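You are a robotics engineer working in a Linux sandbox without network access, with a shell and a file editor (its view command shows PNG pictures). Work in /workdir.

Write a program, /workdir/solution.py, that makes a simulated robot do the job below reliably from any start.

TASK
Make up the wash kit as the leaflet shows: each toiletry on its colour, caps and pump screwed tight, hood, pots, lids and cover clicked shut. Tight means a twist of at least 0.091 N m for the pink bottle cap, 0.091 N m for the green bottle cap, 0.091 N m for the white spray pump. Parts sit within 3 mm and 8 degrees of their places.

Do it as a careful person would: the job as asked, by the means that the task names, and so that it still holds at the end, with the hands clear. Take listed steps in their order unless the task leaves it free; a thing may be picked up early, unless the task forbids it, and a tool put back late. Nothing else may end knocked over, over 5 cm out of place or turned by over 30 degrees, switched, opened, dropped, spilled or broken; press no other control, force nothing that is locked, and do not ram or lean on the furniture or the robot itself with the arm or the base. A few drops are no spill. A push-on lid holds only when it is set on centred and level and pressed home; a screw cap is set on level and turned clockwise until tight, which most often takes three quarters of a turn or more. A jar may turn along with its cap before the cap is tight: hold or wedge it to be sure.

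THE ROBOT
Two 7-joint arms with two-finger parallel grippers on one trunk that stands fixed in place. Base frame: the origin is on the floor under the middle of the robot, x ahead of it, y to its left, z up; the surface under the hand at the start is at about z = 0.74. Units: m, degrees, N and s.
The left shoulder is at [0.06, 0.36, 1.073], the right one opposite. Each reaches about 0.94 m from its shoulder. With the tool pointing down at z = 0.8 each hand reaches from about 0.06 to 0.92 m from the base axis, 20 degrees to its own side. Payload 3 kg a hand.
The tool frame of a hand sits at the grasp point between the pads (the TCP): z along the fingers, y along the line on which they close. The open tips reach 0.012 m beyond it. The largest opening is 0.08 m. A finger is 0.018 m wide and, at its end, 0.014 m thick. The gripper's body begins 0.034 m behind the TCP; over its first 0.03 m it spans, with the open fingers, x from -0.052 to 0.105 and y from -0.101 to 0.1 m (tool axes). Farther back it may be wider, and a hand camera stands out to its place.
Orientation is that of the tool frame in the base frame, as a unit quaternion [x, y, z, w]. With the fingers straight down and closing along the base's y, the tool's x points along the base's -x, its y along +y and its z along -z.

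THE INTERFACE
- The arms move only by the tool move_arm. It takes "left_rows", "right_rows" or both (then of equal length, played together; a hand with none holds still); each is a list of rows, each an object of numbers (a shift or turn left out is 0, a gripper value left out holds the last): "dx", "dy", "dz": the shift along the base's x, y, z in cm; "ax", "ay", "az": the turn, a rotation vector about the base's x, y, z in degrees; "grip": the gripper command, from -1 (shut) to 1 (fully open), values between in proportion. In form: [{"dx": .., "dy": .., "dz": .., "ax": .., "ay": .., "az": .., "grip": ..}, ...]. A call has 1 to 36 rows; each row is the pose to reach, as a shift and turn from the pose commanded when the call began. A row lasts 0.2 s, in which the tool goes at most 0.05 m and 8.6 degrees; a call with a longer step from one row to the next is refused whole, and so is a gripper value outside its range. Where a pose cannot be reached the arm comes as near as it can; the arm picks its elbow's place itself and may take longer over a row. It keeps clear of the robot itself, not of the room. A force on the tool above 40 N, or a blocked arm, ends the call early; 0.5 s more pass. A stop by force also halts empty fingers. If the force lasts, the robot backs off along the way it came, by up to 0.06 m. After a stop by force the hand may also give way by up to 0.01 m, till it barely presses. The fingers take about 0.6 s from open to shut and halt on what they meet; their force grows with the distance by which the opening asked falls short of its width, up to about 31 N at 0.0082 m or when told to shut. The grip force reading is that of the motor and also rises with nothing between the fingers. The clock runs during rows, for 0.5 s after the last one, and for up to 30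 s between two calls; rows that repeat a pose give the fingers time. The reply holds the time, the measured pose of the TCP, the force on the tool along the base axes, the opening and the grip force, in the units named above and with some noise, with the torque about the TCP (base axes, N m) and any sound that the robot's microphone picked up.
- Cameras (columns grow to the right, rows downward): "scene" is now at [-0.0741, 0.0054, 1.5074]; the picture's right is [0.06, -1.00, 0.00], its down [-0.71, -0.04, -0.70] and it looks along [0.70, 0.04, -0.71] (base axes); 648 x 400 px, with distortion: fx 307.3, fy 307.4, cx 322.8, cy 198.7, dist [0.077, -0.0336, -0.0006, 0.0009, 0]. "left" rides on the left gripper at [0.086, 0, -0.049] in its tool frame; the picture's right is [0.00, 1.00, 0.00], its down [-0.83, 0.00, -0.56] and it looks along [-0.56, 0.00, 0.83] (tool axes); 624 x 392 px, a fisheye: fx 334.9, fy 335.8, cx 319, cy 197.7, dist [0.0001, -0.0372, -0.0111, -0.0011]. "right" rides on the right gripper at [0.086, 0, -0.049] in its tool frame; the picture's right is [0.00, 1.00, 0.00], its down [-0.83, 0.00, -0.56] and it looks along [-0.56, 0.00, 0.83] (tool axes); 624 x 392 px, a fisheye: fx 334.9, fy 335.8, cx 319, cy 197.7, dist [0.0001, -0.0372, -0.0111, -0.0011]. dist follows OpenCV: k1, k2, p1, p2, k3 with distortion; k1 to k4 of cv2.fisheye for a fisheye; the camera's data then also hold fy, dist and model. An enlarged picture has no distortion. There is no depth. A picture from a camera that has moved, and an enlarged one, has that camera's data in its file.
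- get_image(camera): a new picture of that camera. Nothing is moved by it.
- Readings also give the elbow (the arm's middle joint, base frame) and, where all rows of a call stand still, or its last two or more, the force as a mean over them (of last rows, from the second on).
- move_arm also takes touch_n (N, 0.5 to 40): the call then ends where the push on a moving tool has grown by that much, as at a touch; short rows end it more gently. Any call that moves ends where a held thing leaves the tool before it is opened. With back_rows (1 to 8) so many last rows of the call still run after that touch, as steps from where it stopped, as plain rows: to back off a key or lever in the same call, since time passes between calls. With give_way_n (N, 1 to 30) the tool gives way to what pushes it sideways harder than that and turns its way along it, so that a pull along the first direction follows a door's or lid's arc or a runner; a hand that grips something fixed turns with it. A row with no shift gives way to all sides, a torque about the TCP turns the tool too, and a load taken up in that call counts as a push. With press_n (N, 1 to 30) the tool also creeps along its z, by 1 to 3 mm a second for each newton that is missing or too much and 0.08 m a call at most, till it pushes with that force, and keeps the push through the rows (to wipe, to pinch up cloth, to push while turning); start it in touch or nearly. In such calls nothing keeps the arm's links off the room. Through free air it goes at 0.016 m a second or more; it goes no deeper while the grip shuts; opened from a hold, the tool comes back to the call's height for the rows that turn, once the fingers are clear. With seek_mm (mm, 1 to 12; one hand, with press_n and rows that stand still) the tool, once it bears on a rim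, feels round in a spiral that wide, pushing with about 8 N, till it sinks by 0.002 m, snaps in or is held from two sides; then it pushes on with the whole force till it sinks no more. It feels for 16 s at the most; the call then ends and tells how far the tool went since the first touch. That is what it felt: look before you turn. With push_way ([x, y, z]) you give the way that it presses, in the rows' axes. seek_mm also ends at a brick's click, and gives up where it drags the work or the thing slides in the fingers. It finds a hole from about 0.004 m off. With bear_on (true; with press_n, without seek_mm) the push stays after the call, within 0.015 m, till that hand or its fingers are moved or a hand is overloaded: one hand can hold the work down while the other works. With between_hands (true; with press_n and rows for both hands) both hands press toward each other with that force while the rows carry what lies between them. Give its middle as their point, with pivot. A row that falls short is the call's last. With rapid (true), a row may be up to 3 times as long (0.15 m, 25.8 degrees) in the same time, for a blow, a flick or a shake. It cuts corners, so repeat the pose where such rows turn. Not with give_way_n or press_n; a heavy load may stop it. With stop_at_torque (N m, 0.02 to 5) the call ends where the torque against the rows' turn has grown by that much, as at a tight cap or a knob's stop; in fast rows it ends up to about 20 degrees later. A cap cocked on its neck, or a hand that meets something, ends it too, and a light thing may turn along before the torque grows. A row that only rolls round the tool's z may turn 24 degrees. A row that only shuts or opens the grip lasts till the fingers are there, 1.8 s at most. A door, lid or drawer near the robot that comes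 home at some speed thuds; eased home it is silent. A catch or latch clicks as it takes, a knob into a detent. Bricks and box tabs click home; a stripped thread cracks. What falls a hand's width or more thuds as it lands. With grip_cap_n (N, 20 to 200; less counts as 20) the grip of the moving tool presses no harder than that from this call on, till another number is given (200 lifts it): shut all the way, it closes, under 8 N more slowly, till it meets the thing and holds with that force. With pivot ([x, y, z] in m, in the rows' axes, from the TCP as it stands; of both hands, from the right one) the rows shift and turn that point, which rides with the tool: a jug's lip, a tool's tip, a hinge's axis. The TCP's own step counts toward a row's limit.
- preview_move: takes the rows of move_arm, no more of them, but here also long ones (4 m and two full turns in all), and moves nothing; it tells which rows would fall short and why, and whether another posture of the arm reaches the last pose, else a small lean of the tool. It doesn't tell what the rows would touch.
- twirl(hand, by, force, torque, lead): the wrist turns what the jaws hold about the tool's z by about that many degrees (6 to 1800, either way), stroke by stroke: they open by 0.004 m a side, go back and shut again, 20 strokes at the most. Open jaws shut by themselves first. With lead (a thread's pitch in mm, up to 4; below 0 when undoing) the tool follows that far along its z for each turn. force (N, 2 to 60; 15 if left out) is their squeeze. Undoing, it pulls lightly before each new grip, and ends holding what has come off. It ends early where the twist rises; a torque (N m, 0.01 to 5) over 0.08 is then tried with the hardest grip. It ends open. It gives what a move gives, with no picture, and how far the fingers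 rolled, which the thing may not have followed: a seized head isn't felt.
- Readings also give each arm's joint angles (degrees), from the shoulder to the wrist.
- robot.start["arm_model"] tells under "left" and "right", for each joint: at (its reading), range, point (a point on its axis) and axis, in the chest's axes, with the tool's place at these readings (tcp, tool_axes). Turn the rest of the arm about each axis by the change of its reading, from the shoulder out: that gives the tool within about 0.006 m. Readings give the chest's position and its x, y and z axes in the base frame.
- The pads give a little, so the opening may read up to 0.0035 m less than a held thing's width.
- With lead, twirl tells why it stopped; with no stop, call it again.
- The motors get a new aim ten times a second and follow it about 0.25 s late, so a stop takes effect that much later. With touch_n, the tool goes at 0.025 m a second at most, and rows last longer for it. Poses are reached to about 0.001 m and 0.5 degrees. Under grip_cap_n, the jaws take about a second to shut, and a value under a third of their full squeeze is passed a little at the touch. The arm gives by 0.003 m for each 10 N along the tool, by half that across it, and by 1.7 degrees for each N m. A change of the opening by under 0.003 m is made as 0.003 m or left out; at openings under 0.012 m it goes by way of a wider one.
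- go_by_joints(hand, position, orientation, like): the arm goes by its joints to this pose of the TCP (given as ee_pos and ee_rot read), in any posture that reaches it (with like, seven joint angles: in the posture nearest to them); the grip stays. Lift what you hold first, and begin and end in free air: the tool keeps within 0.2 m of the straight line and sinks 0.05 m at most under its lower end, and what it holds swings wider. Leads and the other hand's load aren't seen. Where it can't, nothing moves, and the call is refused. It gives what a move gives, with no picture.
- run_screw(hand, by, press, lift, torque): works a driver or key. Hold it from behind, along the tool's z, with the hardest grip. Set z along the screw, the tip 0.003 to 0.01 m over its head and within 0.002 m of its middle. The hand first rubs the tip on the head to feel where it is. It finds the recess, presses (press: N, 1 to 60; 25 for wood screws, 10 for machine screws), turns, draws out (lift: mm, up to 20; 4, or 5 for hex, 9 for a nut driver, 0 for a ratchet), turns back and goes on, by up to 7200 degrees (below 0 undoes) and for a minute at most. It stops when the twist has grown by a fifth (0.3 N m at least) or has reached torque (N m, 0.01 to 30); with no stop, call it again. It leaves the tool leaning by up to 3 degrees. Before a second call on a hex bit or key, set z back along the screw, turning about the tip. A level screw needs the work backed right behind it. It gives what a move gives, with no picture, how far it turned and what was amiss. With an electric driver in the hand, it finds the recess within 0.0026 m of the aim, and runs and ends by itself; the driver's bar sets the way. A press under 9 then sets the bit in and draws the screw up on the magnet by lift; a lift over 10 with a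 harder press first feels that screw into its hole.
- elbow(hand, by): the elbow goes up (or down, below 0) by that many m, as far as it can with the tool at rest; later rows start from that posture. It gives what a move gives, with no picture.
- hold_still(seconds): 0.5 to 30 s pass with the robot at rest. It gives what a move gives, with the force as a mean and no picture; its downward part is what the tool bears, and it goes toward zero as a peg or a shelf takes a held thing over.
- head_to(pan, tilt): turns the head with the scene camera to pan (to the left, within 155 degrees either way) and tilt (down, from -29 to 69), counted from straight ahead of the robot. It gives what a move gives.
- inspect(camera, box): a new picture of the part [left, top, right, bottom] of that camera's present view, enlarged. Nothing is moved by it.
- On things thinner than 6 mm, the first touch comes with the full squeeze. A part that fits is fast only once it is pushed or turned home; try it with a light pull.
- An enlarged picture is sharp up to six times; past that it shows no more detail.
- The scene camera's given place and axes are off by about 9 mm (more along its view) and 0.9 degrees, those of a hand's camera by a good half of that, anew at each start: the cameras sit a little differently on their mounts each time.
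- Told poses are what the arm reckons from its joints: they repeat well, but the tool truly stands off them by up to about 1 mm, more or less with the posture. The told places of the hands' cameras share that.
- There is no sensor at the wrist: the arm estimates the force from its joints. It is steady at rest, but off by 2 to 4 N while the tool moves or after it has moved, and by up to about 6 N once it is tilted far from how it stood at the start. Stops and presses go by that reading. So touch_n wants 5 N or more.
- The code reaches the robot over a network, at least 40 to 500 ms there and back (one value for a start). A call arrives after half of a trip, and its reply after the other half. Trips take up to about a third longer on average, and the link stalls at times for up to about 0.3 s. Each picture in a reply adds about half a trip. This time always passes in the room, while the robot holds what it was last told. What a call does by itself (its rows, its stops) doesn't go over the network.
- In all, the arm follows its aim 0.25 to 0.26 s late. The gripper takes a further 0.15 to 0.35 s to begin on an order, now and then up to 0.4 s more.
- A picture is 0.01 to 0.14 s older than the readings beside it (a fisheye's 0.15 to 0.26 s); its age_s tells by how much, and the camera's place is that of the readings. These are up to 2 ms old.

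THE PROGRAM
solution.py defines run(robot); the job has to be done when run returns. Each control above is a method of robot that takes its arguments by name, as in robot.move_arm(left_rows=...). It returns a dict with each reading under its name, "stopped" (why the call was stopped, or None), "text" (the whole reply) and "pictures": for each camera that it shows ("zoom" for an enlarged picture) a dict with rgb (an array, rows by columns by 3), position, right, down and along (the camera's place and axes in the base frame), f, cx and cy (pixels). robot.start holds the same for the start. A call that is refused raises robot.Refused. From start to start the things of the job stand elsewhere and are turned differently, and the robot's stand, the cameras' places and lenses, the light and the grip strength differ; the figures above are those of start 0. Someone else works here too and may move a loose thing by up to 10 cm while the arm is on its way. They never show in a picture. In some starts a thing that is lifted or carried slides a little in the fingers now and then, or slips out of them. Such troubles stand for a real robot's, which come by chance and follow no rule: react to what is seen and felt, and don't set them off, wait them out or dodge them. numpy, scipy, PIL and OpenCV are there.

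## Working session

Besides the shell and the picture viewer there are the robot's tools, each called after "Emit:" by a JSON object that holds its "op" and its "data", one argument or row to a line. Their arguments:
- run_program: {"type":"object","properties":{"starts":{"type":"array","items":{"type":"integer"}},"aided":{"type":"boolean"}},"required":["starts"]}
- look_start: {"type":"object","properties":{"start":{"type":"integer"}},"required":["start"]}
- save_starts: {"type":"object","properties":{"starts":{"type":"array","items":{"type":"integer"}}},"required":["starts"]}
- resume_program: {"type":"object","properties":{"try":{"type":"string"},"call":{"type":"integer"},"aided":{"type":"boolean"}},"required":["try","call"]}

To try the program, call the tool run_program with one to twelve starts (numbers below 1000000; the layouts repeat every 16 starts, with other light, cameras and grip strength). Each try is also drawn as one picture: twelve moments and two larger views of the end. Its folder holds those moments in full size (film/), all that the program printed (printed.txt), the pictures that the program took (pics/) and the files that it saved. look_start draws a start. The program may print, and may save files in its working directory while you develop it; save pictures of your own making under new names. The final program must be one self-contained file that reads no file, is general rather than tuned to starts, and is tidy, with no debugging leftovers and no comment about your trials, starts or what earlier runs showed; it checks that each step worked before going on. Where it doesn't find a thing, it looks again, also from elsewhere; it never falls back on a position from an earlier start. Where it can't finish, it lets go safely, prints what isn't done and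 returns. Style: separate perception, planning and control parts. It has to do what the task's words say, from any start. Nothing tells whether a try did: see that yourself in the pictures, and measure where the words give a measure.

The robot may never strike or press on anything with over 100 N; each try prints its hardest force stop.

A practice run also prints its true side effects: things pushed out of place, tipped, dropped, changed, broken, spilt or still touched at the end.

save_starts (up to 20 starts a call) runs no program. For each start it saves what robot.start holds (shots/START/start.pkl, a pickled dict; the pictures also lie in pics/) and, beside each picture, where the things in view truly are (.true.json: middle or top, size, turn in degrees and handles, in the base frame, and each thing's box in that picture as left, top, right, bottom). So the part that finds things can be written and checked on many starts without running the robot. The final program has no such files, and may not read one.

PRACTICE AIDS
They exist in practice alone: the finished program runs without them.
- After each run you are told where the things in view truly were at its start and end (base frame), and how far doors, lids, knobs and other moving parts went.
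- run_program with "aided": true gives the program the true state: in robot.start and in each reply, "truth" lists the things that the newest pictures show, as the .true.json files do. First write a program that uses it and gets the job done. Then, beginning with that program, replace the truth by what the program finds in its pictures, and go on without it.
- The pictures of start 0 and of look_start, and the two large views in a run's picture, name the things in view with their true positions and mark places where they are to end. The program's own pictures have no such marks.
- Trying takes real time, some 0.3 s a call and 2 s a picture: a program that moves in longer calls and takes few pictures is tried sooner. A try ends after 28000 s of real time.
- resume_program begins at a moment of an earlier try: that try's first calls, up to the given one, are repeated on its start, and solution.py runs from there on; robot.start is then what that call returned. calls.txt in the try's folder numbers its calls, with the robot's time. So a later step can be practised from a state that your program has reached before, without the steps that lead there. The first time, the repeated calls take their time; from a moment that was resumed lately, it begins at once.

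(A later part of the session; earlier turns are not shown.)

```bash
cd /workdir; sed -n 1,420p src/4_control.py
```

```text
# ======================================================================================
# Control
# ======================================================================================

DEAD_BAND = np.array([0.65, 0.65, 0.65, 0.3, 0.3, 0.3])
GIVE, DRIFT = 0.62, 0.11  # mm for each newton of downward push: upward, and away from the shoulder


@dataclass
class Grasp:
    """What a hand holds. taken, pose: the thing in the tool's frame, at first and now; source: where it stood."""
    name: str
    hold: Hold
    source: np.ndarray
    width: float
    taken: np.ndarray
    pose: np.ndarray
    first_look: np.ndarray = None


class Arm:
    """One arm with its gripper and camera. centre: where along the tool's y the fingers truly meet."""

    def __init__(self, robot, side):
        self.robot, self.side = robot, side
        self.reach = Reach(1 if side == "left" else -1)
        self.grasp, self.clicked = None, False
        self.read(robot.start)
        self.camera = Camera(robot.start["pictures"][side], self.pose)
        self.aim, self.table, self.centres, self.first_joints = self.pose, NOMINAL_TABLE, [], self.joints

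    @property
    def centre(self):
        return float(np.median(self.centres or [0]))

    @property
    def is_contorted(self):
        """Whether the shoulder has gone over into its mirrored posture, in which the elbow tends to hang low."""
        return abs(self.joints[[0, 2]]).max() > 90

    def centred(self, grasp):
        return grasp @ upright(y=-self.centre)

    def ask(self, control, **arguments):
        try:
            return getattr(self.robot, control)(**arguments)
        except self.robot.Refused as refusal:
            raise Trouble(f"the robot refused: {refusal}") from refusal

    def read(self, reply):
        def value(name):
            return np.array(reply[f"{self.side}_{name}"], float)

        self.pose = make_pose(1000 * value("ee_pos"), Rotation.from_quat(value("ee_rot")).as_matrix())
        self.width, self.squeeze = 1000 * float(value("gripper_width")), float(value("gripper_force"))
        self.force, self.joints, self.reply, self.stopped = value("wrist_force"), value("joint angles"), reply, reply["stopped"]
        for sound in re.findall(r"\b(click|snap|pop)\b", reply["text"]):
            self.clicked = sound != "pop"

    def reckon(self, aim):
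        """Keeps track of the commanded pose, which the arm follows within a dead band."""
        gap = 0.9 * np.clip(np.r_[(aim - self.pose)[:3, 3], turn_between(self.pose, aim)], -DEAD_BAND, DEAD_BAND)
        self.aim = make_pose(self.pose[:3, 3] + gap[:3], twist(gap)[:3, :3] @ self.pose[:3, :3])

    def rows(self, poses):
        """Poses as shifts and turns from the commanded one. A turn counts on past half a circle."""
        rows, last = [], np.zeros(3)
        for pose in poses:
            turned = turn_between(self.aim, pose)
            last = turned * (1 - 360 / np.linalg.norm(turned)) if np.linalg.norm(turned - last) > 180 else turned
            rows.append(dict(zip(("dx", "dy", "dz", "ax", "ay", "az"), map(float, (*(pose - self.aim)[:3, 3] / 10, *last)))))
        return rows

    def play(self, poses, opening=None, wait=0, **options):
        rows = self.rows(poses)
        if opening is not None:
            rows[wait]["grip"] = float(np.clip(opening / 40 - 1, -1, 1))
        self.read(self.ask("move_arm", **{f"{self.side}_rows": rows}, **options))
        self.reckon(poses[-1])
        if any("out of reach" in key for key in self.reply):
            raise Trouble(f"the {self.side} hand fell short")
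        if self.grasp and opening is None and "left the tool" in str(self.stopped):
            raise Missing(self.grasp.name)

    def can_reach(self, *tools):
        """Asks the arm whether it can come down to poses, one after the other."""
        corners = [raised(tool, lift) for tool in tools for lift in (80, 0, 80)]
        poses = [pose for start, end in zip([self.aim] + corners, corners)
                 for pose in self.reach.between(start, end, np.linspace(0, 1, 2 + int(self.reach.sweep(start, end)[1] / 60))[1:])]
        reply = self.ask("preview_move", **{f"{self.side}_rows": self.rows(poses)})
        return not any("fall short" in key for key in reply)

    def move(self, *corners, speed=200.0, opening=None):
        """Goes through poses in eased lines, in free air; a list of poses is a curve. The fingers move from the first pose on."""
        poses, wait, start = [], None, self.aim
        for corner in corners:
            line = [start] + (corner if isinstance(corner, list) else [corner])
            poses, start = poses + self.reach.paced(line, speed) + line[-1:] * bool(self.grasp), line[-1]
            wait = len(poses) if wait is None else wait
        poses.append(start)
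        for first in range(0, len(poses), 36):
            self.play(poses[first:first + 36], opening if first <= wait < first + 36 else None, wait - first)
            if self.stopped:
                raise Stopped(f"the {self.side} hand was stopped: {self.stopped}")

    def unwind(self):
        """Comes back to the posture of the start, if it can, with the tool where it is."""
        with suppress(Trouble):
            self.read(self.ask("go_by_joints", hand=self.side, position=list(self.reply[f"{self.side}_ee_pos"]),
                               orientation=list(self.reply[f"{self.side}_ee_rot"]), like=self.first_joints.tolist()))
            self.aim = self.pose
            note("  unwound", self.side, self.joints, self.stopped)

    def settle(self, pose, within=0.35, aside=3.0):
        """Comes up to a pose afresh until the dead band leaves the tool close to it."""
        for attempt in range(5):
            if offset(self.pose, pose) < within:
                break
            self.play([upright(*aside * turn("z", 45 + 90 * attempt)[:2, 0], 3) @ pose, pose, pose])

    def feel(self, *corners, speed=12.0, force=6.0):
        """Goes slowly through poses, or until it touches. Tells whether it touched."""
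        poses = []
        for start, end in zip((self.aim,) + corners, corners):
            count = int(np.clip(np.ceil(distance(start, end) / speed * 5), 2, 36 // len(corners)))
            poses += self.reach.between(start, end, np.linspace(0, 1, count + 1)[1:])
        self.play(poses, touch_n=force)
        return bool(self.stopped)

    def grip(self, opening):
        self.play([self.aim], opening)

    def bear(self, poses, force, **options):
        """Goes through poses, whatever their height, while it pushes down."""
        inward = -DRIFT * force * turn("z", self.reach.bearing(self.pose[:3, 3]))[:2, 0]
        poses = [upright(*inward, self.aim[2, 3] - pose[2, 3]) @ pose for pose in poses]
        self.play(poses, press_n=force, push_way=[0, 0, -1], **options)
        if not self.stopped:
            self.aim = raised(poses[-1], self.pose[2, 3] - GIVE * self.force[2] - poses[-1][2, 3])

    def ease(self, pose):
        """Takes the push off again."""
        self.bear([pose] * 6, 4)
        self.play([raised(pose, self.pose[2, 3] - pose[2, 3])])

    def look(self, points):
        """An enlarged picture that holds the points."""
        reply = self.ask("inspect", camera=self.side, box=self.camera.box_round(self.pose, points))
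        return View(reply["pictures"]["zoom"], self.camera)

    def in_view(self):
        """Points on what the hand itself brings into its camera's view."""
        held = [apply(self.grasp.pose, SHAPES[self.grasp.name].points)] if self.grasp else []
        return apply(self.pose, np.vstack([finger_points(self.width)] + held))


class Crew:
    """The two arms, which take turns over the table."""

    def __init__(self, robot, world):
        self.arms = self.left, self.right = Arm(robot, "left"), Arm(robot, "right")
        self.world, self.busy = world, self.left

    def obstacles(self, arm, *without):
        return Obstacles(self.world.cloud(*without), arm.table)

    def use(self, arm):
        """Makes way for an arm by parking the other."""
        if self.busy is not arm or arm.is_contorted and not arm.grasp:
            self.park(self.busy)
        self.busy = arm
        return arm

    def arm_for(self, y):
        return self.use(self.left if y > 0 else self.right)

    def park(self, arm):
        rest = make_pose((400, 520 * arm.reach.sign, 1000), DOWN)
        if distance(arm.aim, rest) > 5:
            self.fly(arm, rest)
        if arm.is_contorted:
            arm.unwind()

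    def travel(self, arm, goal, opening=None, doubt=0.0):
        """Moves a hand round all that is known. doubt: how much lower than it seems its load may hang."""
        if arm.grasp:
            load = apply(upright(z=doubt) @ arm.grasp.pose, SHAPES[arm.grasp.name].points)
            arm.move(*plan_carry(arm.reach, self.obstacles(arm, arm.grasp.name), arm.aim, goal, arm.width, load), speed=120)
        else:
            arm.move(*plan_way(arm.reach, self.obstacles(arm), arm.aim, goal, max(arm.width, opening or 0)), opening=opening)

    def fly(self, arm, goal):
        """Moves to a high pose, above all that may stand on the table."""
        height = max(arm.aim[2, 3], goal[2, 3])
        arm.move(raised(arm.aim, height - arm.aim[2, 3]), raised(goal, height - goal[2, 3]), goal)


SEARCH_ORDER = ("cover", "pink bottle", "green bottle", "blue bottle", "rack", "stand", "tube", "orange pot", "purple pot",
                "pot lid", "soap holder", "soap lid", "soap", "pink cap", "green cap", "hood")
OVERVIEWS = ((950, 280, 0, 38), (810, 290, 0, 30), (640, 370, 0, 25), (620, 130, 0, 25), (730, 0, -20, 34))  # x, y, heading, slant
FURTHER_VIEWS = ((760, 110, -70, 25), (590, 130, 70, 20), (600, 420, -70, 20), (780, 400, 50, 28))
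CALIBRATION = ((70, 40, 260, 0), (20, 48, 290, 0), (0, 34, 340, 130), (0, 34, 340, -130),  # swing, slant, span, aside
               (-40, 25, 240, 0), (-85, 42, 270, 0), (-130, 25, 250, 0), (-175, 10, 260, 0))
SURE = 0.55
GRIPPED, SLIDING, STILL = (1, 1, 0.25, 0.1, 0.5, 0.3), (0.15, 0.3, 4, 0.2, 2, 0.5), (0.02,) * 6


def surroundings(points, margin):
    """The corners of an upright prism that holds the points with a margin."""
    low, high = points.min(axis=0), points.max(axis=0)
    around = np.vstack([points[:, :2] + margin * way for way in BEARINGS.T[::15]])
    around = cv2.convexHull(around.astype(np.float32))[:, 0]
    return np.vstack([np.c_[around, np.full(len(around), z)] for z in (low[2], high[2] + margin / 2)])


class Lookout:
    """Takes the hands' cameras to where they see things, and keeps the world up to date."""

    def __init__(self, crew):
        self.crew, self.world = crew, crew.world

    def overview(self, arm, x, y, heading, slant, half_width=150):
        patch = rectangle(arm.table + 20, 150, half_width, (x, y))
        self.crew.fly(arm, plan_look(arm.reach, Obstacles(np.zeros((0, 3)), arm.table + 115), patch, heading, slant, 380))
        return arm.look(patch)

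    def calibration_views(self, arm, case):
        high = Obstacles(np.zeros((0, 3)), arm.table + 115)
        corners, views = apply(case, CASE.corners), []
        for swing, slant, span, aside in CALIBRATION:
            heading = arm.reach.bearing(case[:3, 3]) + swing * arm.reach.sign
            self.crew.fly(arm, plan_look(arm.reach, high, corners + aside * attitude(heading)[:, 1], heading, slant, span))
            views.append(arm.look(surroundings(corners, 18)))
        return views

    def calibrate(self, arm, views, slack):
        """Calibrates an arm's camera on views of the case. Gives the case's pose if the views agree on it."""
        for first in (True, False):
            sightings = [(view, detect_case(view, arm.table, 15 if first else 1)) for view in views]
            sightings = [(view, s) for view, s in sightings if s and s.support > 0.75]
            if len(sightings) < 5:
                return None
            case = calibrate(arm.camera, sightings, arm.table, slack)
            note("calibrated", arm.side, len(sightings), case, max(offset(s.pose, case) for _, s in sightings), arm.camera.mount_error[:3, 3], arm.camera.focus)
            if max(offset(s.pose, case) for _, s in sightings) > (40 if first else 4):
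                return None
            arm.table = case[2, 3]
        return case

    def first_views(self, arm):
        """Views of an arm's half of the table and, after them, views all round the case that calibrate its camera."""
        sign = self.crew.use(arm).reach.sign
        for spots in (OVERVIEWS, OVERVIEWS + FURTHER_VIEWS, FURTHER_VIEWS + OVERVIEWS):
            wide = [self.overview(arm, x, y * sign, heading * sign, slant) for x, y, heading, slant in spots]
            arm.camera.balance(wide)
            seen = next(filter(None, (detect_case(view, arm.table, 15) for view in wide[::-1])), None)
            close = self.calibration_views(arm, seen.pose) if seen else []
            case = self.calibrate(arm, wide + close, 3)
            if case is not None:
                self.world.put("case", case)
                return wide, close
            arm.camera.mount_error, arm.camera.focus, arm.table = np.eye(4), 1.0, NOMINAL_TABLE
        raise Trouble("the case is not seen well enough")

    def on_table(self, views, name, level):
        """The ways in which views may show a part standing on the table: (sighting, poses, bases)."""
        shape, clutter, taken = SHAPES[name], self.world.cloud("cover", name), self.world.footprints(name).values()
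        places = [pose for pose in candidates(views, shape, level)
                  if all(floor_gap(footprint(shape, pose), other) > -3 for other in taken) and not self.world.is_taken(name, pose)]
        return [(s, {name: righted(s.pose)}, {name: None}) for s in (confirm(views, shape, pose, clutter) for pose in places[:6])]

    def on_board(self, views, board, level, name):
        """The ways in which views may show a board with the parts that are still on it, and with the one named."""
        known = self.world.poses.get(board)
        slots = {part: slot for part, slot in BOARDS[board].items() if self.world.bases.get(part, board) == board or part == name}
        clutter, options = self.world.cloud("cover", board, *slots), []
        for pose in board_candidates(views, slots, level, [] if known is None else [yaw_of(known)]):
            near = known is None or abs(wrap(yaw_of(pose) - yaw_of(known))) < 90 and offset(pose, known) < 130
            if near and colour_share(views, SHAPES[board], pose, clutter) > 0.3:
                sightings = {part: confirm(views, SHAPES[part], pose @ slot, clutter) for part, slot in slots.items()}
                supports = [sighting.support for sighting in sightings.values()]
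                options.append((Sighting(pose, (np.mean(supports) + min(supports)) / 2),
                                {board: pose, **{part: righted(s.pose) for part, s in sightings.items()}}, dict.fromkeys(slots, board)))
        return options

    def after_fall(self, views, name, level):
        """The ways in which views may show a part that has fallen. Its own seat has the benefit of the doubt."""
        def is_free(pose):
            return world.is_seat(name, pose) or not world.is_taken(name, pose)

        world, shape, options = self.world, SHAPES[name], []
        guesses, clutter = [raised(world.seat(name), FITTINGS[name].rest), world.poses[name]], world.cloud("cover", name)
        seated = fit_shape(views, shape, guesses[0], standing(shape, 2, 0.3 + FITTINGS[name].rest), 3, clutter)
        note("    seated", seated.support, seated.pose)
        likely = [replace(seated, support=seated.support + 0.08)] if seated.support > 0.78 and world.is_seat(name, seated.pose) else []
        for sighting in likely + detect_fallen(views, shape, level, clutter, guesses, world.poses["case"], is_free):
            pose, base = world.place_of(name, sighting.pose, level)
            options.append((sighting, {name: pose}, {name: base}))
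        return options

    def adopt(self, options, least=0.6):
        """Notes the best of the ways in which a thing may show, if it is borne out, and gives its sighting."""
        options = [option for option in options if option[0].support > least]
        for option in sorted(options, key=lambda option: -option[0].merit)[:4]:
            note("    option", option[0].support, option[0].merit, option[0].pose, tilt_of(option[0].pose), list(option[2].values())[:1])
        if options:
            sighting, poses, bases = max(options, key=lambda option: option[0].merit)
            note("  identified", name := next(iter(poses)), poses[name], sighting.support, bases.get(name), name=name, pose=poses[name] @ upright(z=SHAPES[name].height / 2))
            self.world.poses |= poses
            self.world.bases |= bases
            return sighting

    def identify(self, views, name, level, refuted=()):
        """Looks in views for a board, or for a part: first where such a part stands, then wherever it may have fallen."""
        board = next((board for board in BOARDS if name in (board, *BOARDS[board])), None)
        options = self.on_board(views, board, level, name) if board else []
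        if name in FITTINGS and SHAPES[name] is not PUMP:
            options += self.on_table(views, name, level)
        if name in FITTINGS and name in self.world.poses and len(views) > 1:
            options += self.after_fall(views, name, level)
        return self.adopt([option for option in options if all(distance(option[1][name], pose) > 12 for pose in refuted)])

    def examine(self, arm, name):
        """Looks closely from three sides how a part lies, and gives its sighting if it is there."""
        world, shape = self.world, SHAPES[name]
        views = [self.view_of(arm, [name], swing) for swing in (-55, 0, 55)]
        for view in views:
            note("  examine", name, view=view)
        options = self.after_fall(views, name, arm.table)
        if world.bases[name] in BOARDS or world.is_packed(name):
            kept = fit_shape(views, shape, world.standing(name, arm.table), standing(shape, 2), 3, world.cloud("cover", name))
            note("  kept", name, kept.support, kept.pose, tilt_of(kept.pose))
            if world.is_seat(name, kept.pose) if world.is_packed(name) else tilt_of(kept.pose) < 8:
                options.append((kept, {name: righted(kept.pose, shape.middle[2])}, {}))
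        return self.adopt(options, SURE)

    def identify_case(self, view, level):
        sighting = detect_case(view, level, filled=[colour for colour, name in IN_CELLS.items() if self.world.is_packed(name)])
        if sighting and sighting.support > 0.5:
            self.world.put("case", sighting.pose)
            return True

    def survey(self):
        """Finds all things, and calibrates each camera on the case and on a touch of the table."""
        wide, close = {}, {}
        for arm in self.crew.arms[::-1]:
            wide[arm], close[arm] = self.first_views(arm)
        views, level = sum(wide.values(), []), np.mean([arm.table for arm in self.crew.arms])
        self.world.scenery = leaflet_points(views, level)
        for name in [name for name in SEARCH_ORDER if not self.identify(views, name, level)]:
            self.search(name)
        for arm in self.crew.arms:
            self.touch_table(self.crew.use(arm))
            self.calibrate(arm, wide[arm] + close[arm], 0)

    def touch_table(self, arm):
        """Feels the table's height at a bare spot. If the fingers meet something else there, it looks what has been moved."""
        for _ in range(3):
            spots = free_spots(arm.reach, SOAP, upright(640, 100 * arm.reach.sign, arm.table), self.world.footprints().values())
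            tools = (tool for spot in spots for tool in plan_push(arm.reach, self.crew.obstacles(arm), spot[:3, 3] + (0, 0, 5), 0))
            tool = next(tools, None)
            if tool is None:
                return
            self.crew.travel(self.crew.use(arm), raised(tool, 115), 0)
            if not arm.feel(tool, speed=25, force=8) or arm.pose[2, 3] - tool[2, 3] < 3:
                arm.feel(raised(tool, -11), speed=8)
            level = apply(arm.pose, [(x, 0, TIP) for x in (-FINGER_HALF, FINGER_HALF)])[:, 2].min()
            note("touched", arm.side, level, arm.table, tool)
            if abs(level - arm.table) < 4:
                arm.table = level
                return
            self.look_over(arm, tool, tool)

    def search(self, name):
        """Looks for a thing round where it was last seen, then all over the table from several sides."""
        world, last = self.world, self.world.poses.get(name)
        spots = [] if last is None else [(*last[:2, 3], heading, 22) for heading in (0, 70, -70)]
        for sign in (1, -1) if last is None or last[1, 3] > 0 else (-1, 1):
            spots += [(x, y * sign, heading * sign, slant) for x, y, heading, slant in FURTHER_VIEWS + OVERVIEWS]
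        views, refuted = [], []
        for x, y, heading, slant in spots:
            arm = self.crew.arm_for(y or 1)
            views = [view for view in views[-2:] if view.camera is arm.camera] + [self.overview(arm, x, y, heading, slant)]
            note("  search", name, view=views[-1])
            poses, bases = dict(world.poses), dict(world.bases)
            if self.identify_case(views[-1], arm.table) if name == "case" else self.identify(views, name, arm.table, refuted):
                if last is None or name not in FITTINGS:
                    return
                refuted.append(world.poses[name])
                with suppress(NoViewpoint):
                    if self.examine(self.crew.arm_for(world.poses[name][1, 3]), name):
                        if world.bases[name] not in BOARDS:
                            world.poses = poses | {name: world.poses[name]}
                        return
                world.poses, world.bases = poses, bases
        raise Trouble(f"the {name} is nowhere to be seen")

    def look_over(self, arm, start, end):
        """Makes sure that nothing near a way has been moved, and finds whatever has."""
        world, view = self.world, self.overview(arm, *(start + end)[:2, 3] / 2, 0, 12, offset(start, end) / 2 + 110)
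        hand, moved = arm.in_view(), []
        note("  look over", view=view)
        for name in world.free_standing():
            shape, pose, clutter = SHAPES[name], world.poses[name], np.vstack([world.cloud("cover", name), hand])
            if showing([view], shape, pose, clutter, 0.9):
                note("    still", name, confirm([view], shape, pose, clutter).support)
                if confirm([view], shape, pose, clutter).support < 0.5:
                    note("  MOVED", name)
                    moved.append(name)
        for name in moved:
            self.search(name)

    def view_of(self, arm, names, swing=0.0, slant=CAMERA_SLANT):
        """A close view of things, in which the first is hidden least."""
        corners = [apply(self.world.poses[name], SHAPES[name].corners) for name in names]
        whole = np.vstack(corners)
        span = max(150, 1.1 * np.linalg.norm(np.ptp(whole, axis=0)))
        in_case = names[0] == "case" or self.world.is_packed(names[0])
        heading = swing + (yaw_of(self.world.poses["case"]) + 90 if in_case else arm.reach.bearing(whole.mean(axis=0)))
        screens = self.crew.obstacles(arm, "case", *self.world.stack(names[0]))
```

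```bash
cd /workdir; sed -n 420,832p src/4_control.py
```

```text
        screens = self.crew.obstacles(arm, "case", *self.world.stack(names[0]))
        self.crew.travel(arm, plan_look(arm.reach, self.crew.obstacles(arm), whole, heading, slant, span, screens, corners[0]))
        return arm.look(surroundings(whole, 14))

    def sight(self, arm, view, name, shift=10.0, span=5.0):
        """Fits a thing near its known pose, and notes the pose if the picture bears it out."""
        shape, guess = SHAPES[name], self.world.standing(name, arm.table)
        hidden_by = [self.world.cloud("cover", *[name] * (name != "case"), *[arm.grasp.name] if arm.grasp else []), arm.in_view()]
        sighting = fit_shape([view], shape, guess, standing(shape, shift), span, np.vstack(hidden_by))
        if offset(sighting.pose, guess) > span / 2:
            sighting = fit_shape([view], shape, righted(sighting.pose, shape.middle[2]), standing(shape, shift), span, np.vstack(hidden_by))
        note("  saw", name, sighting.pose, sighting.support, "moved", (sighting.pose - guess)[:3, 3], wrap(yaw_of(sighting.pose) - yaw_of(guess)),
             view=view, sighting=sighting, name=name, pose=sighting.pose)
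        if sighting.support > SURE:
            self.world.put(name, righted(sighting.pose, shape.middle[2]))
        return sighting

    def measure(self, arm, *names):
        """Finds the exact poses of things that stand together, from close by."""
        if self.world.has_fallen(names[0]):
            self.check_fallen(arm, names[0])
            return self.view_of(arm, names)
        for swing in (0, 60, -60):
            view = self.view_of(arm, names, swing)
            lost = [name for name in names[::-1] if self.sight(arm, view, name).support <= SURE]
            if not lost:
                return view
        raise Missing(lost[0])

    def check_fallen(self, arm, name):
        """Finds how a part lies that has fallen, and where the case is if it may have been touched."""
        if self.world.gap_to_case(name) < 40:
            self.measure(arm, "case")
        if not self.examine(arm, name):
            raise Missing(name)

    def lie_of(self, arm, name):
        """How a lid lies that has been let go above its seat."""
        for swing in (0, 60, -60):
            view = self.view_of(arm, [name], swing, 15)
            clutter = np.vstack([self.world.cloud("cover", *self.world.stack(name)), arm.in_view()])
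            sighting = Sighting(raised(self.world.seat(name), 5), 0)
            for span in (7, 3):
                sighting = fit_shape([view], SHAPES[name], sighting.pose, (5, 5, 5, 3, 3, 8), span, clutter)
            note("  lies", name, sighting.support, inverse(self.world.seat(name)) @ sighting.pose, tilt_of(sighting.pose), view=view, sighting=sighting)
            if sighting.support > SURE:
                return sighting.pose
        raise Missing(name)

    def read_label(self, arm, name, view):
        """Finds which way a bottle faces, from more sides if need be."""
        for swing in (-100, 100, 180, None):
            pose = self.world.poses[name]
            yaw = label_yaw(view, pose, np.vstack([self.world.cloud(*self.world.stack(name)), arm.in_view()]))
            note("  label", name, yaw, name=name, pose=None if yaw is None else upright(*pose[:3, 3], yaw))
            if yaw is not None:
                return self.world.put(name, upright(*pose[:3, 3], yaw))
            if swing is not None:
                view = self.view_of(arm, [name], swing)

    def glance(self, arm, name, about=None):
        """Makes sure, from where the hand is, that a thing has not been moved."""
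        if self.world.has_fallen(name):
            return
        points = apply(self.world.poses[name], SHAPES[name].corners) if about is None else rectangle(about[2], 45, 45, about)
        sighting = self.sight(arm, arm.look(surroundings(points, 10)), name, 0.7, 3)
        if sighting.edges and sighting.support < (0.3 if arm.grasp else SURE):
            raise Missing(name)

    def watch_hold(self, arm):
        """Looks at what the hand holds: how it sits when it has just been taken, and later whether it has slid."""
        grasp, shape = arm.grasp, SHAPES[arm.grasp.name]
        corners = apply(arm.pose @ grasp.taken, shape.corners)
        view = arm.look(surroundings(np.vstack([corners, corners - (0, 0, SLIDE / 2)]), 10))
        tool = view.told @ inverse(arm.camera.told_mount)
        fingers, pads = apply(tool, finger_points(max(arm.width, 12))), upright(*apply(tool, (0, 0, TIP / 2)), heading_of(tool))
        if grasp.first_look is None:
            clutter = np.vstack([fingers, self.world.cloud(grasp.name, "cover")])
            sighting = fit_shape([view], shape, tool @ grasp.taken, GRIPPED, 3, clutter, pads)
            note("  in hand", grasp.name, sighting.support, apply(inverse(tool) @ sighting.pose, shape.middle) - apply(grasp.taken, shape.middle), turn_between(tool @ grasp.taken, sighting.pose), view=view, sighting=sighting)
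            if sighting.support > SURE:
                grasp.taken = grasp.pose = inverse(tool) @ sighting.pose
                arm.centres.append(apply(grasp.taken, shape.middle)[1])
            grasp.first_look = inverse(tool) @ fit_shape([view], shape, tool @ grasp.taken, SLIDING, 2, fingers, pads).pose
            note(arm=arm, held=grasp.name, first=True)
            return
        first = tool @ grasp.first_look
        still = fit_shape([view], shape, first, STILL, 0.5, fingers, pads).support
        if still > 0.7:
            grasp.pose = grasp.taken
        best, least = max(0.45, still + 0.15), 7 if shape in DIVIDERS else 1.5
        note(arm=arm, held=grasp.name)
        note("  carried", grasp.name, still, view=view)
        for sunk in np.arange(0, SLIDE, 4) if best < 1 else ():
            slid = fit_shape([view], shape, raised(first, -sunk), SLIDING, 4 if sunk else 7, fingers, pads)
            shift = apply(slid.pose, shape.middle) - apply(first, shape.middle)
            if slid.support > best and np.linalg.norm(shift) > least and shift[2] < 1.5:
                note("  SLID", slid.support, shift, turn_between(first, slid.pose), view=view, sighting=slid)
                best, grasp.pose = slid.support, inverse(tool) @ slid.pose @ inverse(grasp.first_look) @ grasp.taken


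STROKE, SCREW_TWIST, THREAD, TURN_PER_MM, ASKEW = 240, 0.2, 5.5, 130, 3.0
PUSHES = (8, 14, 19, 23, 27, 30)
NUDGES = ((0, 0), (0, 0), (1.2, 0), (-1.2, 0), (0, 1.2), (0, -1.2))


class Handler:
    """Takes, carries, fits and fastens things."""

    def __init__(self, crew, lookout):
        self.crew, self.lookout, self.world = crew, lookout, crew.world

    def transfers(self, arm, name, goal, holds, symmetry, along=(), most=1):
        obstacles = self.crew.obstacles(arm, *self.world.stack(name), *along)
        return plan_transfers(arm.reach, obstacles, self.world.poses[name], goal, symmetry, holds, most)

    def agreed(self, arm, name, goal, holds, symmetry, along):
        """The best transfer that the arm itself agrees to, if there is one."""
        for _, way in self.transfers(arm, name, goal, holds, symmetry, along, 6):
            take, put = (pose @ upright(yaw=spin) @ way.grasp for pose, spin in zip((self.world.poses[name], goal), way.spins))
            if arm.can_reach(take, put):
                note("  plan", name, arm.side, _, "take", angles_of(take), "put", angles_of(put), "at", way.grasp[:3, 3], "drop", way.hold.drop)
                return way

    def unhindered(self, name, ends, plan):
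        """What a plan comes to. Where there is none, it finds the fewest loose parts without which there would be."""
        way = plan([])
        if way:
            return way
        gaps = {part: min(offset(self.world.poses[part], end) for end in ends) for part in self.world.loose() if part != name}
        parts = sorted((part for part in gaps if gaps[part] < 260), key=gaps.get)
        if not plan(parts):
            raise Blocked(name)
        for part in parts[::-1]:
            if plan([other for other in parts if other != part]):
                parts.remove(part)
        raise Blocked(name, parts, [footprint(SHAPES[name], end) + HAND_ROOM for end in ends])

    def choose(self, arm, name, goal, holds, symmetry, along=()):
        return self.unhindered(name, (self.world.poses[name], goal), lambda parts: self.agreed(arm, name, goal, holds, symmetry, [*along, *parts]))

    def take(self, arm, name, way, mark=None):
        """Comes down on a thing and closes the fingers on it. mark: what shows where it is, if not itself."""
        def source():
            return self.world.poses[name] @ upright(yaw=way.spins[0])

        self.crew.travel(arm, raised(source() @ arm.centred(way.grasp), 25), way.hold.width + way.hold.play)
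        self.lookout.glance(arm, mark or name)
        arm.move(raised(source() @ arm.centred(way.grasp), 12), speed=100)
        self.close_on(arm, name, way, source())

    def close_on(self, arm, name, way, source):
        """Feels the last of the way to a thing, closes the fingers, and notes how it sits in them."""
        hold, grasp = way.hold, arm.centred(way.grasp)
        tool = source @ grasp
        deepest = raised(tool, -hold.grope)
        if arm.feel(deepest, speed=25, force=8) and arm.feel(deepest, force=8) and distance(arm.pose, tool) > 2.5:
            note("  met", (arm.pose - tool)[:3, 3], arm=arm)
            raise Trouble(f"the fingers met something beside the {name}")
        error = apply(inverse(tool), arm.pose[:3, 3])
        arm.grip(hold.width - hold.squeeze)
        note("  took", name, "error", error, arm.squeeze, arm=arm)
        if not hold.width - 3.5 < arm.width < hold.width + 2.5 or arm.squeeze < 4:
            arm.grip(hold.width + hold.play)
            raise Trouble(f"the fingers did not close on the {name}")
        in_hand = upright(-error[0], 0, -error[2]) @ inverse(grasp)
        arm.grasp = Grasp(name, hold, source, arm.width, in_hand, in_hand)

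    def let_go(self, arm):
        hold, arm.grasp = arm.grasp.hold, None
        arm.grip(max(hold.width + hold.release, arm.width + 4))

    def nearest_arms(self, name):
        return sorted(self.crew.arms, key=lambda arm: -arm.reach.sign * self.world.poses[name][1, 3])

    def turning(self, name, without):
        """A way to turn a fallen part towards upright, or else to lay it where that can be done: (arm, transfer, goal)."""
        world, shape, pose = self.world, SHAPES[name], self.world.poses[name]
        for direct, arm in itertools.product((True, False), self.nearest_arms(name)):
            obstacles = self.crew.obstacles(arm, name, *without)
            spots = free_spots(arm.reach, shape, world.standing(name, arm.table), world.footprints(name).values(), 5)
            seats = [world.seat(name)] if shape is PUMP else spots
            for way, goal in (plan_righting(arm.reach, obstacles, shape, pose, seats) if direct
                              else plan_laying(arm.reach, obstacles, shape, pose, spots, seats)):
                if self.crew.use(arm).can_reach(pose @ way.grasp, raised(goal, way.hold.drop) @ way.grasp):
                    note("  righting" if direct else "  laying", name, arm.side, "take", angles_of(pose @ way.grasp), "put", angles_of(goal @ way.grasp), "tilts", tilt_of(pose), tilt_of(goal), way.grasp[:3, 3], goal, way.hold.drop)
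                    return arm, way, goal

    def turn_over(self, name):
        """Brings a fallen part a step nearer to standing. The pump cannot stand, so it goes into its bottle."""
        if SHAPES[name] is PUMP:
            self.lookout.measure(self.crew.busy, FITTINGS[name].base)
        arm, way, goal = self.unhindered(name, [self.world.poses[name]], lambda parts: self.turning(name, parts))
        entry, rest = (FITTINGS[name].entry, FITTINGS[name].rest) if SHAPES[name] is PUMP and tilt_of(goal) < 1 else (0, 2)
        self.relay(self.crew.use(arm), name, way, goal, entry, rest)

    def relay(self, arm, name, way, goal, entry=0.0, rest=2.0):
        """Takes a part that lies anyhow and puts it down in another pose."""
        self.take(arm, name, way)
        self.carry(arm, goal, entry + way.hold.drop)
        self.lower(arm, goal, max(entry, way.hold.drop), rest, way.hold.drop)
        self.let_go(arm)
        self.world.poses[name], self.world.bases[name] = goal, FALLEN

    def lift_out(self, name):
        """Lifts a part that the fingers cannot get round out into the open, if enough of it stands out. Tells whether it did."""
        world, shape, pose = self.world, SHAPES[name], self.world.poses[name]
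        for arm in self.nearest_arms(name):
            spots = free_spots(arm.reach, shape, pose, world.footprints(name).values())
            for way, goal in itertools.islice(plan_lifting(arm.reach, self.crew.obstacles(arm, name), shape, pose, spots), 12):
                if self.crew.use(arm).can_reach(pose @ way.grasp, raised(goal, way.hold.drop) @ way.grasp):
                    note("  lifting", name, arm.side, "take", angles_of(pose @ way.grasp), "put", angles_of(goal @ way.grasp), tilt_of(pose), way.grasp[:3, 3], goal, way.hold.width, way.hold.grope, way.hold.drop)
                    self.relay(arm, name, way, goal)
                    return True

    def passing(self, name, without):
        """A way to pass a divider that lies flat from hand to hand and to stand it up: (giver, pinch, meeting, taker, transfer, goal)."""
        shape, pose, use = SHAPES[name], self.world.poses[name], self.crew.use
        for giver, taker in itertools.permutations(self.nearest_arms(name)):
            obstacles = self.crew.obstacles(taker, name, *without)
            spots = free_spots(taker.reach, shape, upright(*MEETING[:2], taker.table, 90), self.world.footprints(name, *without).values())
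            for pinch, meeting, way in plan_handover(giver.reach, taker.reach, obstacles, shape, pose):
                goal = next(setting_down(taker.reach, obstacles, spots, way, meeting @ way.grasp), None)
                if (goal is not None and use(giver).can_reach(pose @ pinch.grasp, meeting @ pinch.grasp)
                        and use(taker).can_reach(meeting @ way.grasp, goal @ way.grasp)):
                    note("  passing", giver.side, "pinch", angles_of(pose @ pinch.grasp), angles_of(meeting @ pinch.grasp), pinch.grasp[:3, 3],
                         "taker", angles_of(meeting @ way.grasp), way.grasp[:3, 3], goal)
                    return giver, pinch, meeting, taker, way, goal

    def hand_over(self, name):
        """Picks up a divider that lies flat by its edges, takes it by its faces with the other hand, and stands it on the table."""
        giver, pinch, meeting, taker, way, goal = self.unhindered(name, [self.world.poses[name]], lambda parts: self.passing(name, parts))
        self.take(self.crew.use(giver), name, pinch)
        self.crew.travel(giver, meeting @ inverse(giver.grasp.pose))
        held = giver.pose @ giver.grasp.pose
        far, near = (held @ upright(z=back) @ taker.centred(way.grasp) for back in (200, 20))
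        try:
            self.crew.fly(taker, far)
            taker.move(far, near, speed=60, opening=way.hold.width + way.hold.play + 6)
            self.close_on(taker, name, way, held)
            self.let_go(giver)
            taker.grasp.source, self.crew.busy = goal, taker
        finally:
            empty = giver if self.crew.busy is taker else taker
            empty.move(empty.aim @ upright(z=-150), speed=60)
            self.crew.park(empty)
        self.put_back(taker)

    def draw_clear(self, name):
        """Draws a part out into the open with the fingertips, unless it would take the case along."""
        world, pose = self.world, self.world.poses[name]
        sunk = world.gap_to_case(name) < -30 and apply(pose, SHAPES[name].middle)[2] < world.poses["case"][2, 3] + RIM
        for arm in [] if sunk else self.nearest_arms(name):
            for start, end in plan_drawing(arm.reach, self.crew.obstacles(arm, name), SHAPES[name], pose, world.footprints(name).values()):
                if self.crew.use(arm).can_reach(start, end):
                    self.crew.travel(arm, raised(start, 18), 0)
                    arm.feel(raised(start, -12), force=5)
                    depth = arm.pose[2, 3] - start[2, 3] - 2.5
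                    note("  drawing", name, angles_of(start), (end - start)[:2, 3], depth, arm=arm)
                    arm.move(raised(start, depth), raised(end, depth), speed=25)
                    note("  drawn", arm=arm)
                    arm.move(raised(end, 10), speed=25)
                    world.poses[name], world.bases[name] = end @ inverse(start) @ pose, FALLEN
                    return self.lookout.look_over(arm, start, end)
        raise Trouble(f"there is no way to get at the {name}")

    def drag(self, arm, name, goal, holds, along=()):
        """Slides a thing over the table."""
        self.take(arm, name, self.choose(arm, name, goal, holds, 360, along))
        tool = goal @ inverse(arm.grasp.pose)
        arm.move(raised(tool, arm.aim[2, 3] - tool[2, 3]), speed=50)
        self.let_go(arm)

    def shift(self, arm, name, step, spin):
        """Lifts a packed stack by one of its parts, just off the floor, and sets it down moved and turned by so much."""
        def goal():
            return upright(*step) @ self.world.poses[name] @ upright(yaw=spin)

        holds = [replace(hold, turns=hold.turns if SHAPES[name].period else ANY_TURN) for hold in HOLDS[SHAPES[name]]]
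        self.take(arm, name, self.choose(arm, name, goal(), holds, 360))
        tool = goal() @ inverse(arm.grasp.pose)
        arm.move(raised(arm.aim, 2), raised(tool, 2), speed=60)
        arm.settle(raised(tool, 2), 0.45, 0)
        arm.feel(raised(tool, -0.5))
        note("  shifted", (arm.pose - tool)[:3, 3], arm=arm)
        self.world.put(name, goal())
        self.let_go(arm)

    def carry(self, arm, goal, entry):
        """Brings what has just been taken over a pose."""
        self.lookout.watch_hold(arm)
        self.crew.travel(arm, raised(goal, entry + SLIDE + 2) @ inverse(arm.grasp.pose))
        self.lookout.watch_hold(arm)

    def lower(self, arm, goal, entry, rest=0.0, drop=0.0):
        """Lowers what is held to a pose. Where it lands on an edge, it tries again a little to each side."""
        arm.clicked = False
        for nudge in NUDGES:
            aimed = upright(*nudge) @ goal
            tool = aimed @ inverse(arm.grasp.pose)
            path = [pose @ inverse(arm.grasp.pose) for pose in way_in(SHAPES[arm.grasp.name], aimed, entry)]
            arm.move(path[0], speed=80)
            arm.settle(path[0])
            note("  over", (arm.pose - path[0])[:3, 3], turn_between(path[0], arm.pose))
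            arm.feel(*path[1:], raised(tool, drop or -3))
            note("  lowered", (arm.pose - tool)[:3, 3], turn_between(tool, arm.pose), arm=arm)
            if arm.pose[2, 3] - tool[2, 3] > max(rest, drop) + 1.5:
                arm.feel(raised(tool, drop)) if drop else arm.bear([tool] * 6, 9)
                note("  urged", (arm.pose - tool)[:3, 3], arm=arm)
            if arm.pose[2, 3] - tool[2, 3] < max(rest, drop) + 2 or arm.clicked:
                return tool
            arm.move(raised(arm.pose, 4), speed=40)
            self.lookout.watch_hold(arm)
        raise Trouble(f"the {arm.grasp.name} does not go in")

    def push(self, arm, tool, forces):
        """Pushes down ever harder, until something clicks."""
        for force in forces:
            if not arm.clicked:
                arm.bear([tool] * 6, force)
                note("  pressed", force, (arm.pose - tool)[:3, 3], arm=arm)
        arm.ease(tool)

    def rub(self, arm, start, end, radius):
        """Draws a lid that lies askew along under a light push, and then round in a spiral, so that it drops into place."""
        arm.bear([start] * 2 + arm.reach.between(start, end, np.linspace(0, 1, 8)), 5)
        if arm.pose[2, 3] - end[2, 3] > 1:
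            circles = [radius * min(1, 3 * s, 6 - 6 * s) * turn("z", 900 * s)[:2, 0] for s in np.linspace(0, 1, 34)]
            arm.bear([upright(*shift) @ end for shift in circles] + [end] * 2, 5)
        note("  rubbed", (arm.pose - end)[:3, 3], arm=arm)

    def press_home(self, arm, name, lying, forces):
        """Presses on the top of a part with the fingertips. Tells whether it clicked."""
        seat, top, arm.clicked = self.world.seat(name), upright(z=SHAPES[name].height), False
        askew = wrap(yaw_of(lying) - yaw_of(seat), SHAPES[name].period) if SHAPES[name].period else 0
        start, opening = upright(*(lying @ top)[:3, 3], yaw_of(seat) + askew), 22 * name.endswith(" pot")
        for tool in plan_push(arm.reach, self.crew.obstacles(arm, *self.world.stack(name)), (seat @ top)[:3, 3], opening):
            if arm.can_reach(tool):
                note("  push", angles_of(tool))
                home = arm.centred(tool)
                tool = start @ inverse(seat @ top) @ home
                self.crew.travel(arm, raised(tool, 18), opening)
                arm.feel(raised(tool, home[2, 3] - tool[2, 3] - 2))
                note("  touched", (arm.pose - home)[:3, 3], arm=arm)
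                for radius in (0, 2.5, 4):
                    if radius:
                        self.rub(arm, tool, home, radius)
                        tool = home
                    if arm.pose[2, 3] - home[2, 3] < ASKEW:
                        self.push(arm, tool, forces)
                    if arm.clicked or arm.pose[2, 3] - home[2, 3] < (0.5 if forces is PUSHES else 1.5):
                        return arm.clicked
                arm.ease(tool)
                raise Trouble(f"the {name} does not go home")
        raise Trouble(f"there is no way to press the {name}")

    def screw(self, arm, goal, turned=0.0):
        """Turns what is held clockwise under a push that keeps the bottle still, until the twist rises twice running."""
        height = inverse(arm.grasp.taken)[2, 3]
        axis = apply(arm.grasp.taken, (0, 0, height))

        def tool(heading):
            return make_pose(goal[:3, 3] + (0, 0, height), attitude(heading)) @ upright(*-axis)

        middle = arm.reach.bearing(goal[:3, 3]) - 45 * arm.reach.sign
        heading, stops = arm.reach.unwound(arm.pose)[0], 0
        straight = arm.grasp.pose is arm.grasp.taken
        while stops < (2 if turned > 620 else 4) and turned < 1200:
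            if heading < middle - STROKE / 2 + 30 or not straight:
                arm.ease(tool(heading) if straight else arm.pose)
                arm.grip(arm.grasp.hold.width + 9)
                level = raised(tool(heading), max(0, THREAD - turned / TURN_PER_MM))
                arm.move(level)
                heading, straight = middle + STROKE / 2, True
                arm.move(raised(tool(heading), level[2, 3] - tool(heading)[2, 3]))
                arm.grip(0)
            push = 20 if turned < 900 else 30
            arm.bear([tool(heading)] * 4, push)
            arm.bear([tool(h) for h in np.arange(heading - 7, middle - STROKE / 2, -7)], push, stop_at_torque=SCREW_TWIST)
            advance = heading - arm.reach.unwound(arm.pose)[0]
            stops = bool(arm.stopped) * (1 + stops * (advance < 25))
            heading, turned = heading - advance, turned + advance
            note("  turned", turned, stops, (arm.pose - tool(heading))[:3, 3], arm=arm)
        above = arm.pose[2, 3] - tool(heading)[2, 3]
        arm.ease(tool(heading))
        if above > 2.5:
            raise Trouble(f"the {arm.grasp.name} does not screw down")

    def put_back(self, arm):
        """Returns what the hand holds to where it was taken from, unless it is in the kit already.
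        If it catches on the way, it is set down where it is."""
        name, tool = arm.grasp.name, arm.grasp.source @ inverse(arm.grasp.pose)
        if self.world.is_packed(name):
            arm.ease(arm.pose)
            return self.let_go(arm)
        if offset(arm.pose, tool) > 8:
            over = raised(tool, 80 if SHAPES[name] is PUMP else 35)
            try:
                self.crew.travel(arm, over, doubt=30)
            except Stopped as stop:
                arm.feel(raised(arm.pose, -170), speed=25)
                self.let_go(arm)
                raise Missing(name) from stop
            arm.settle(over)
        arm.feel(raised(tool, -2), speed=20)
        if SHAPES[name] in DIVIDERS:
            arm.bear([tool] * 6, 10)
            arm.ease(tool)
        if self.world.has_fallen(name):
            self.world.poses[name] = arm.grasp.source
        self.let_go(arm)
```

```bash
cd /workdir; for s in 136 141; do ls runs/059_start$s; grep -n -i "stop\|force" runs/059_start$s/calls.txt | grep -v "stop_at_torque" | cut -c1-260 | head -10; cat runs/059_start$s/printed.txt | head; done; head -c 1200 runs/059_start136/calls.txt
```

```text
calls.txt
film
film.png
pics
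printed.txt
solution.py
The wash kit is made up.
calls.txt
film
film.png
pics
printed.txt
solution.py
The wash kit is made up.
1 3.4 s move_arm
2 6.0 s move_arm
3 6.1 s inspect
4 8.2 s move_arm
5 8.4 s inspect
6 10.9 s move_arm
7 11.0 s inspect
8 13.5 s move_arm
9 13.6 s inspect
10 15.9 s move_arm
11 16.0 s inspect
12 20.3 s move_arm
13 20.4 s inspect
14 23.1 s move_arm
15 23.2 s inspect
16 25.9 s move_arm
17 26.1 s inspect
18 28.6 s move_arm
19 28.7 s inspect
20 32.8 s move_arm
21 32.9 s inspect
22 36.2 s move_arm
23 36.3 s inspect
24 39.6 s move_arm
25 39.7 s inspect
26 42.4 s move_arm
27 42.5 s inspect
28 51.9 s move_arm
29 55.7 s move_arm
30 55.9 s inspect
31 58.0 s move_arm
32 58.1 s inspect
33 60.7 s move_arm
34 60.8 s inspect
35 63.3 s move_arm
36 63.5 s inspect
37 65.8 s move_arm
38 65.9 s inspect
39 69.9 s move_arm
40 70.1 s inspect
41 72.8 s move_arm
42 72.9 s inspect
43 75.6 s move_arm
44 75.7 s inspect
45 78.2 s move_arm
46 78.3 s inspect
47 82.4 s move_arm
48 82.5 s inspect
49 85.8 s move_arm
50 85.9 s inspect
51 89.2 s move_arm
52 89.3 s inspect
53 92.1 s move_arm
54 92.2 s inspect
55 122.7 s move_arm
56 127.9 s move_arm
57 129.7 s move_arm
58 136.8 s move_arm
59 139.9 s move_arm
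60 145.2 s move_arm
61 146.7 s move_arm
62 155.3 s move_arm
63 159.6 s move_arm
64 159.7 s inspect
65 163.3 s move
```

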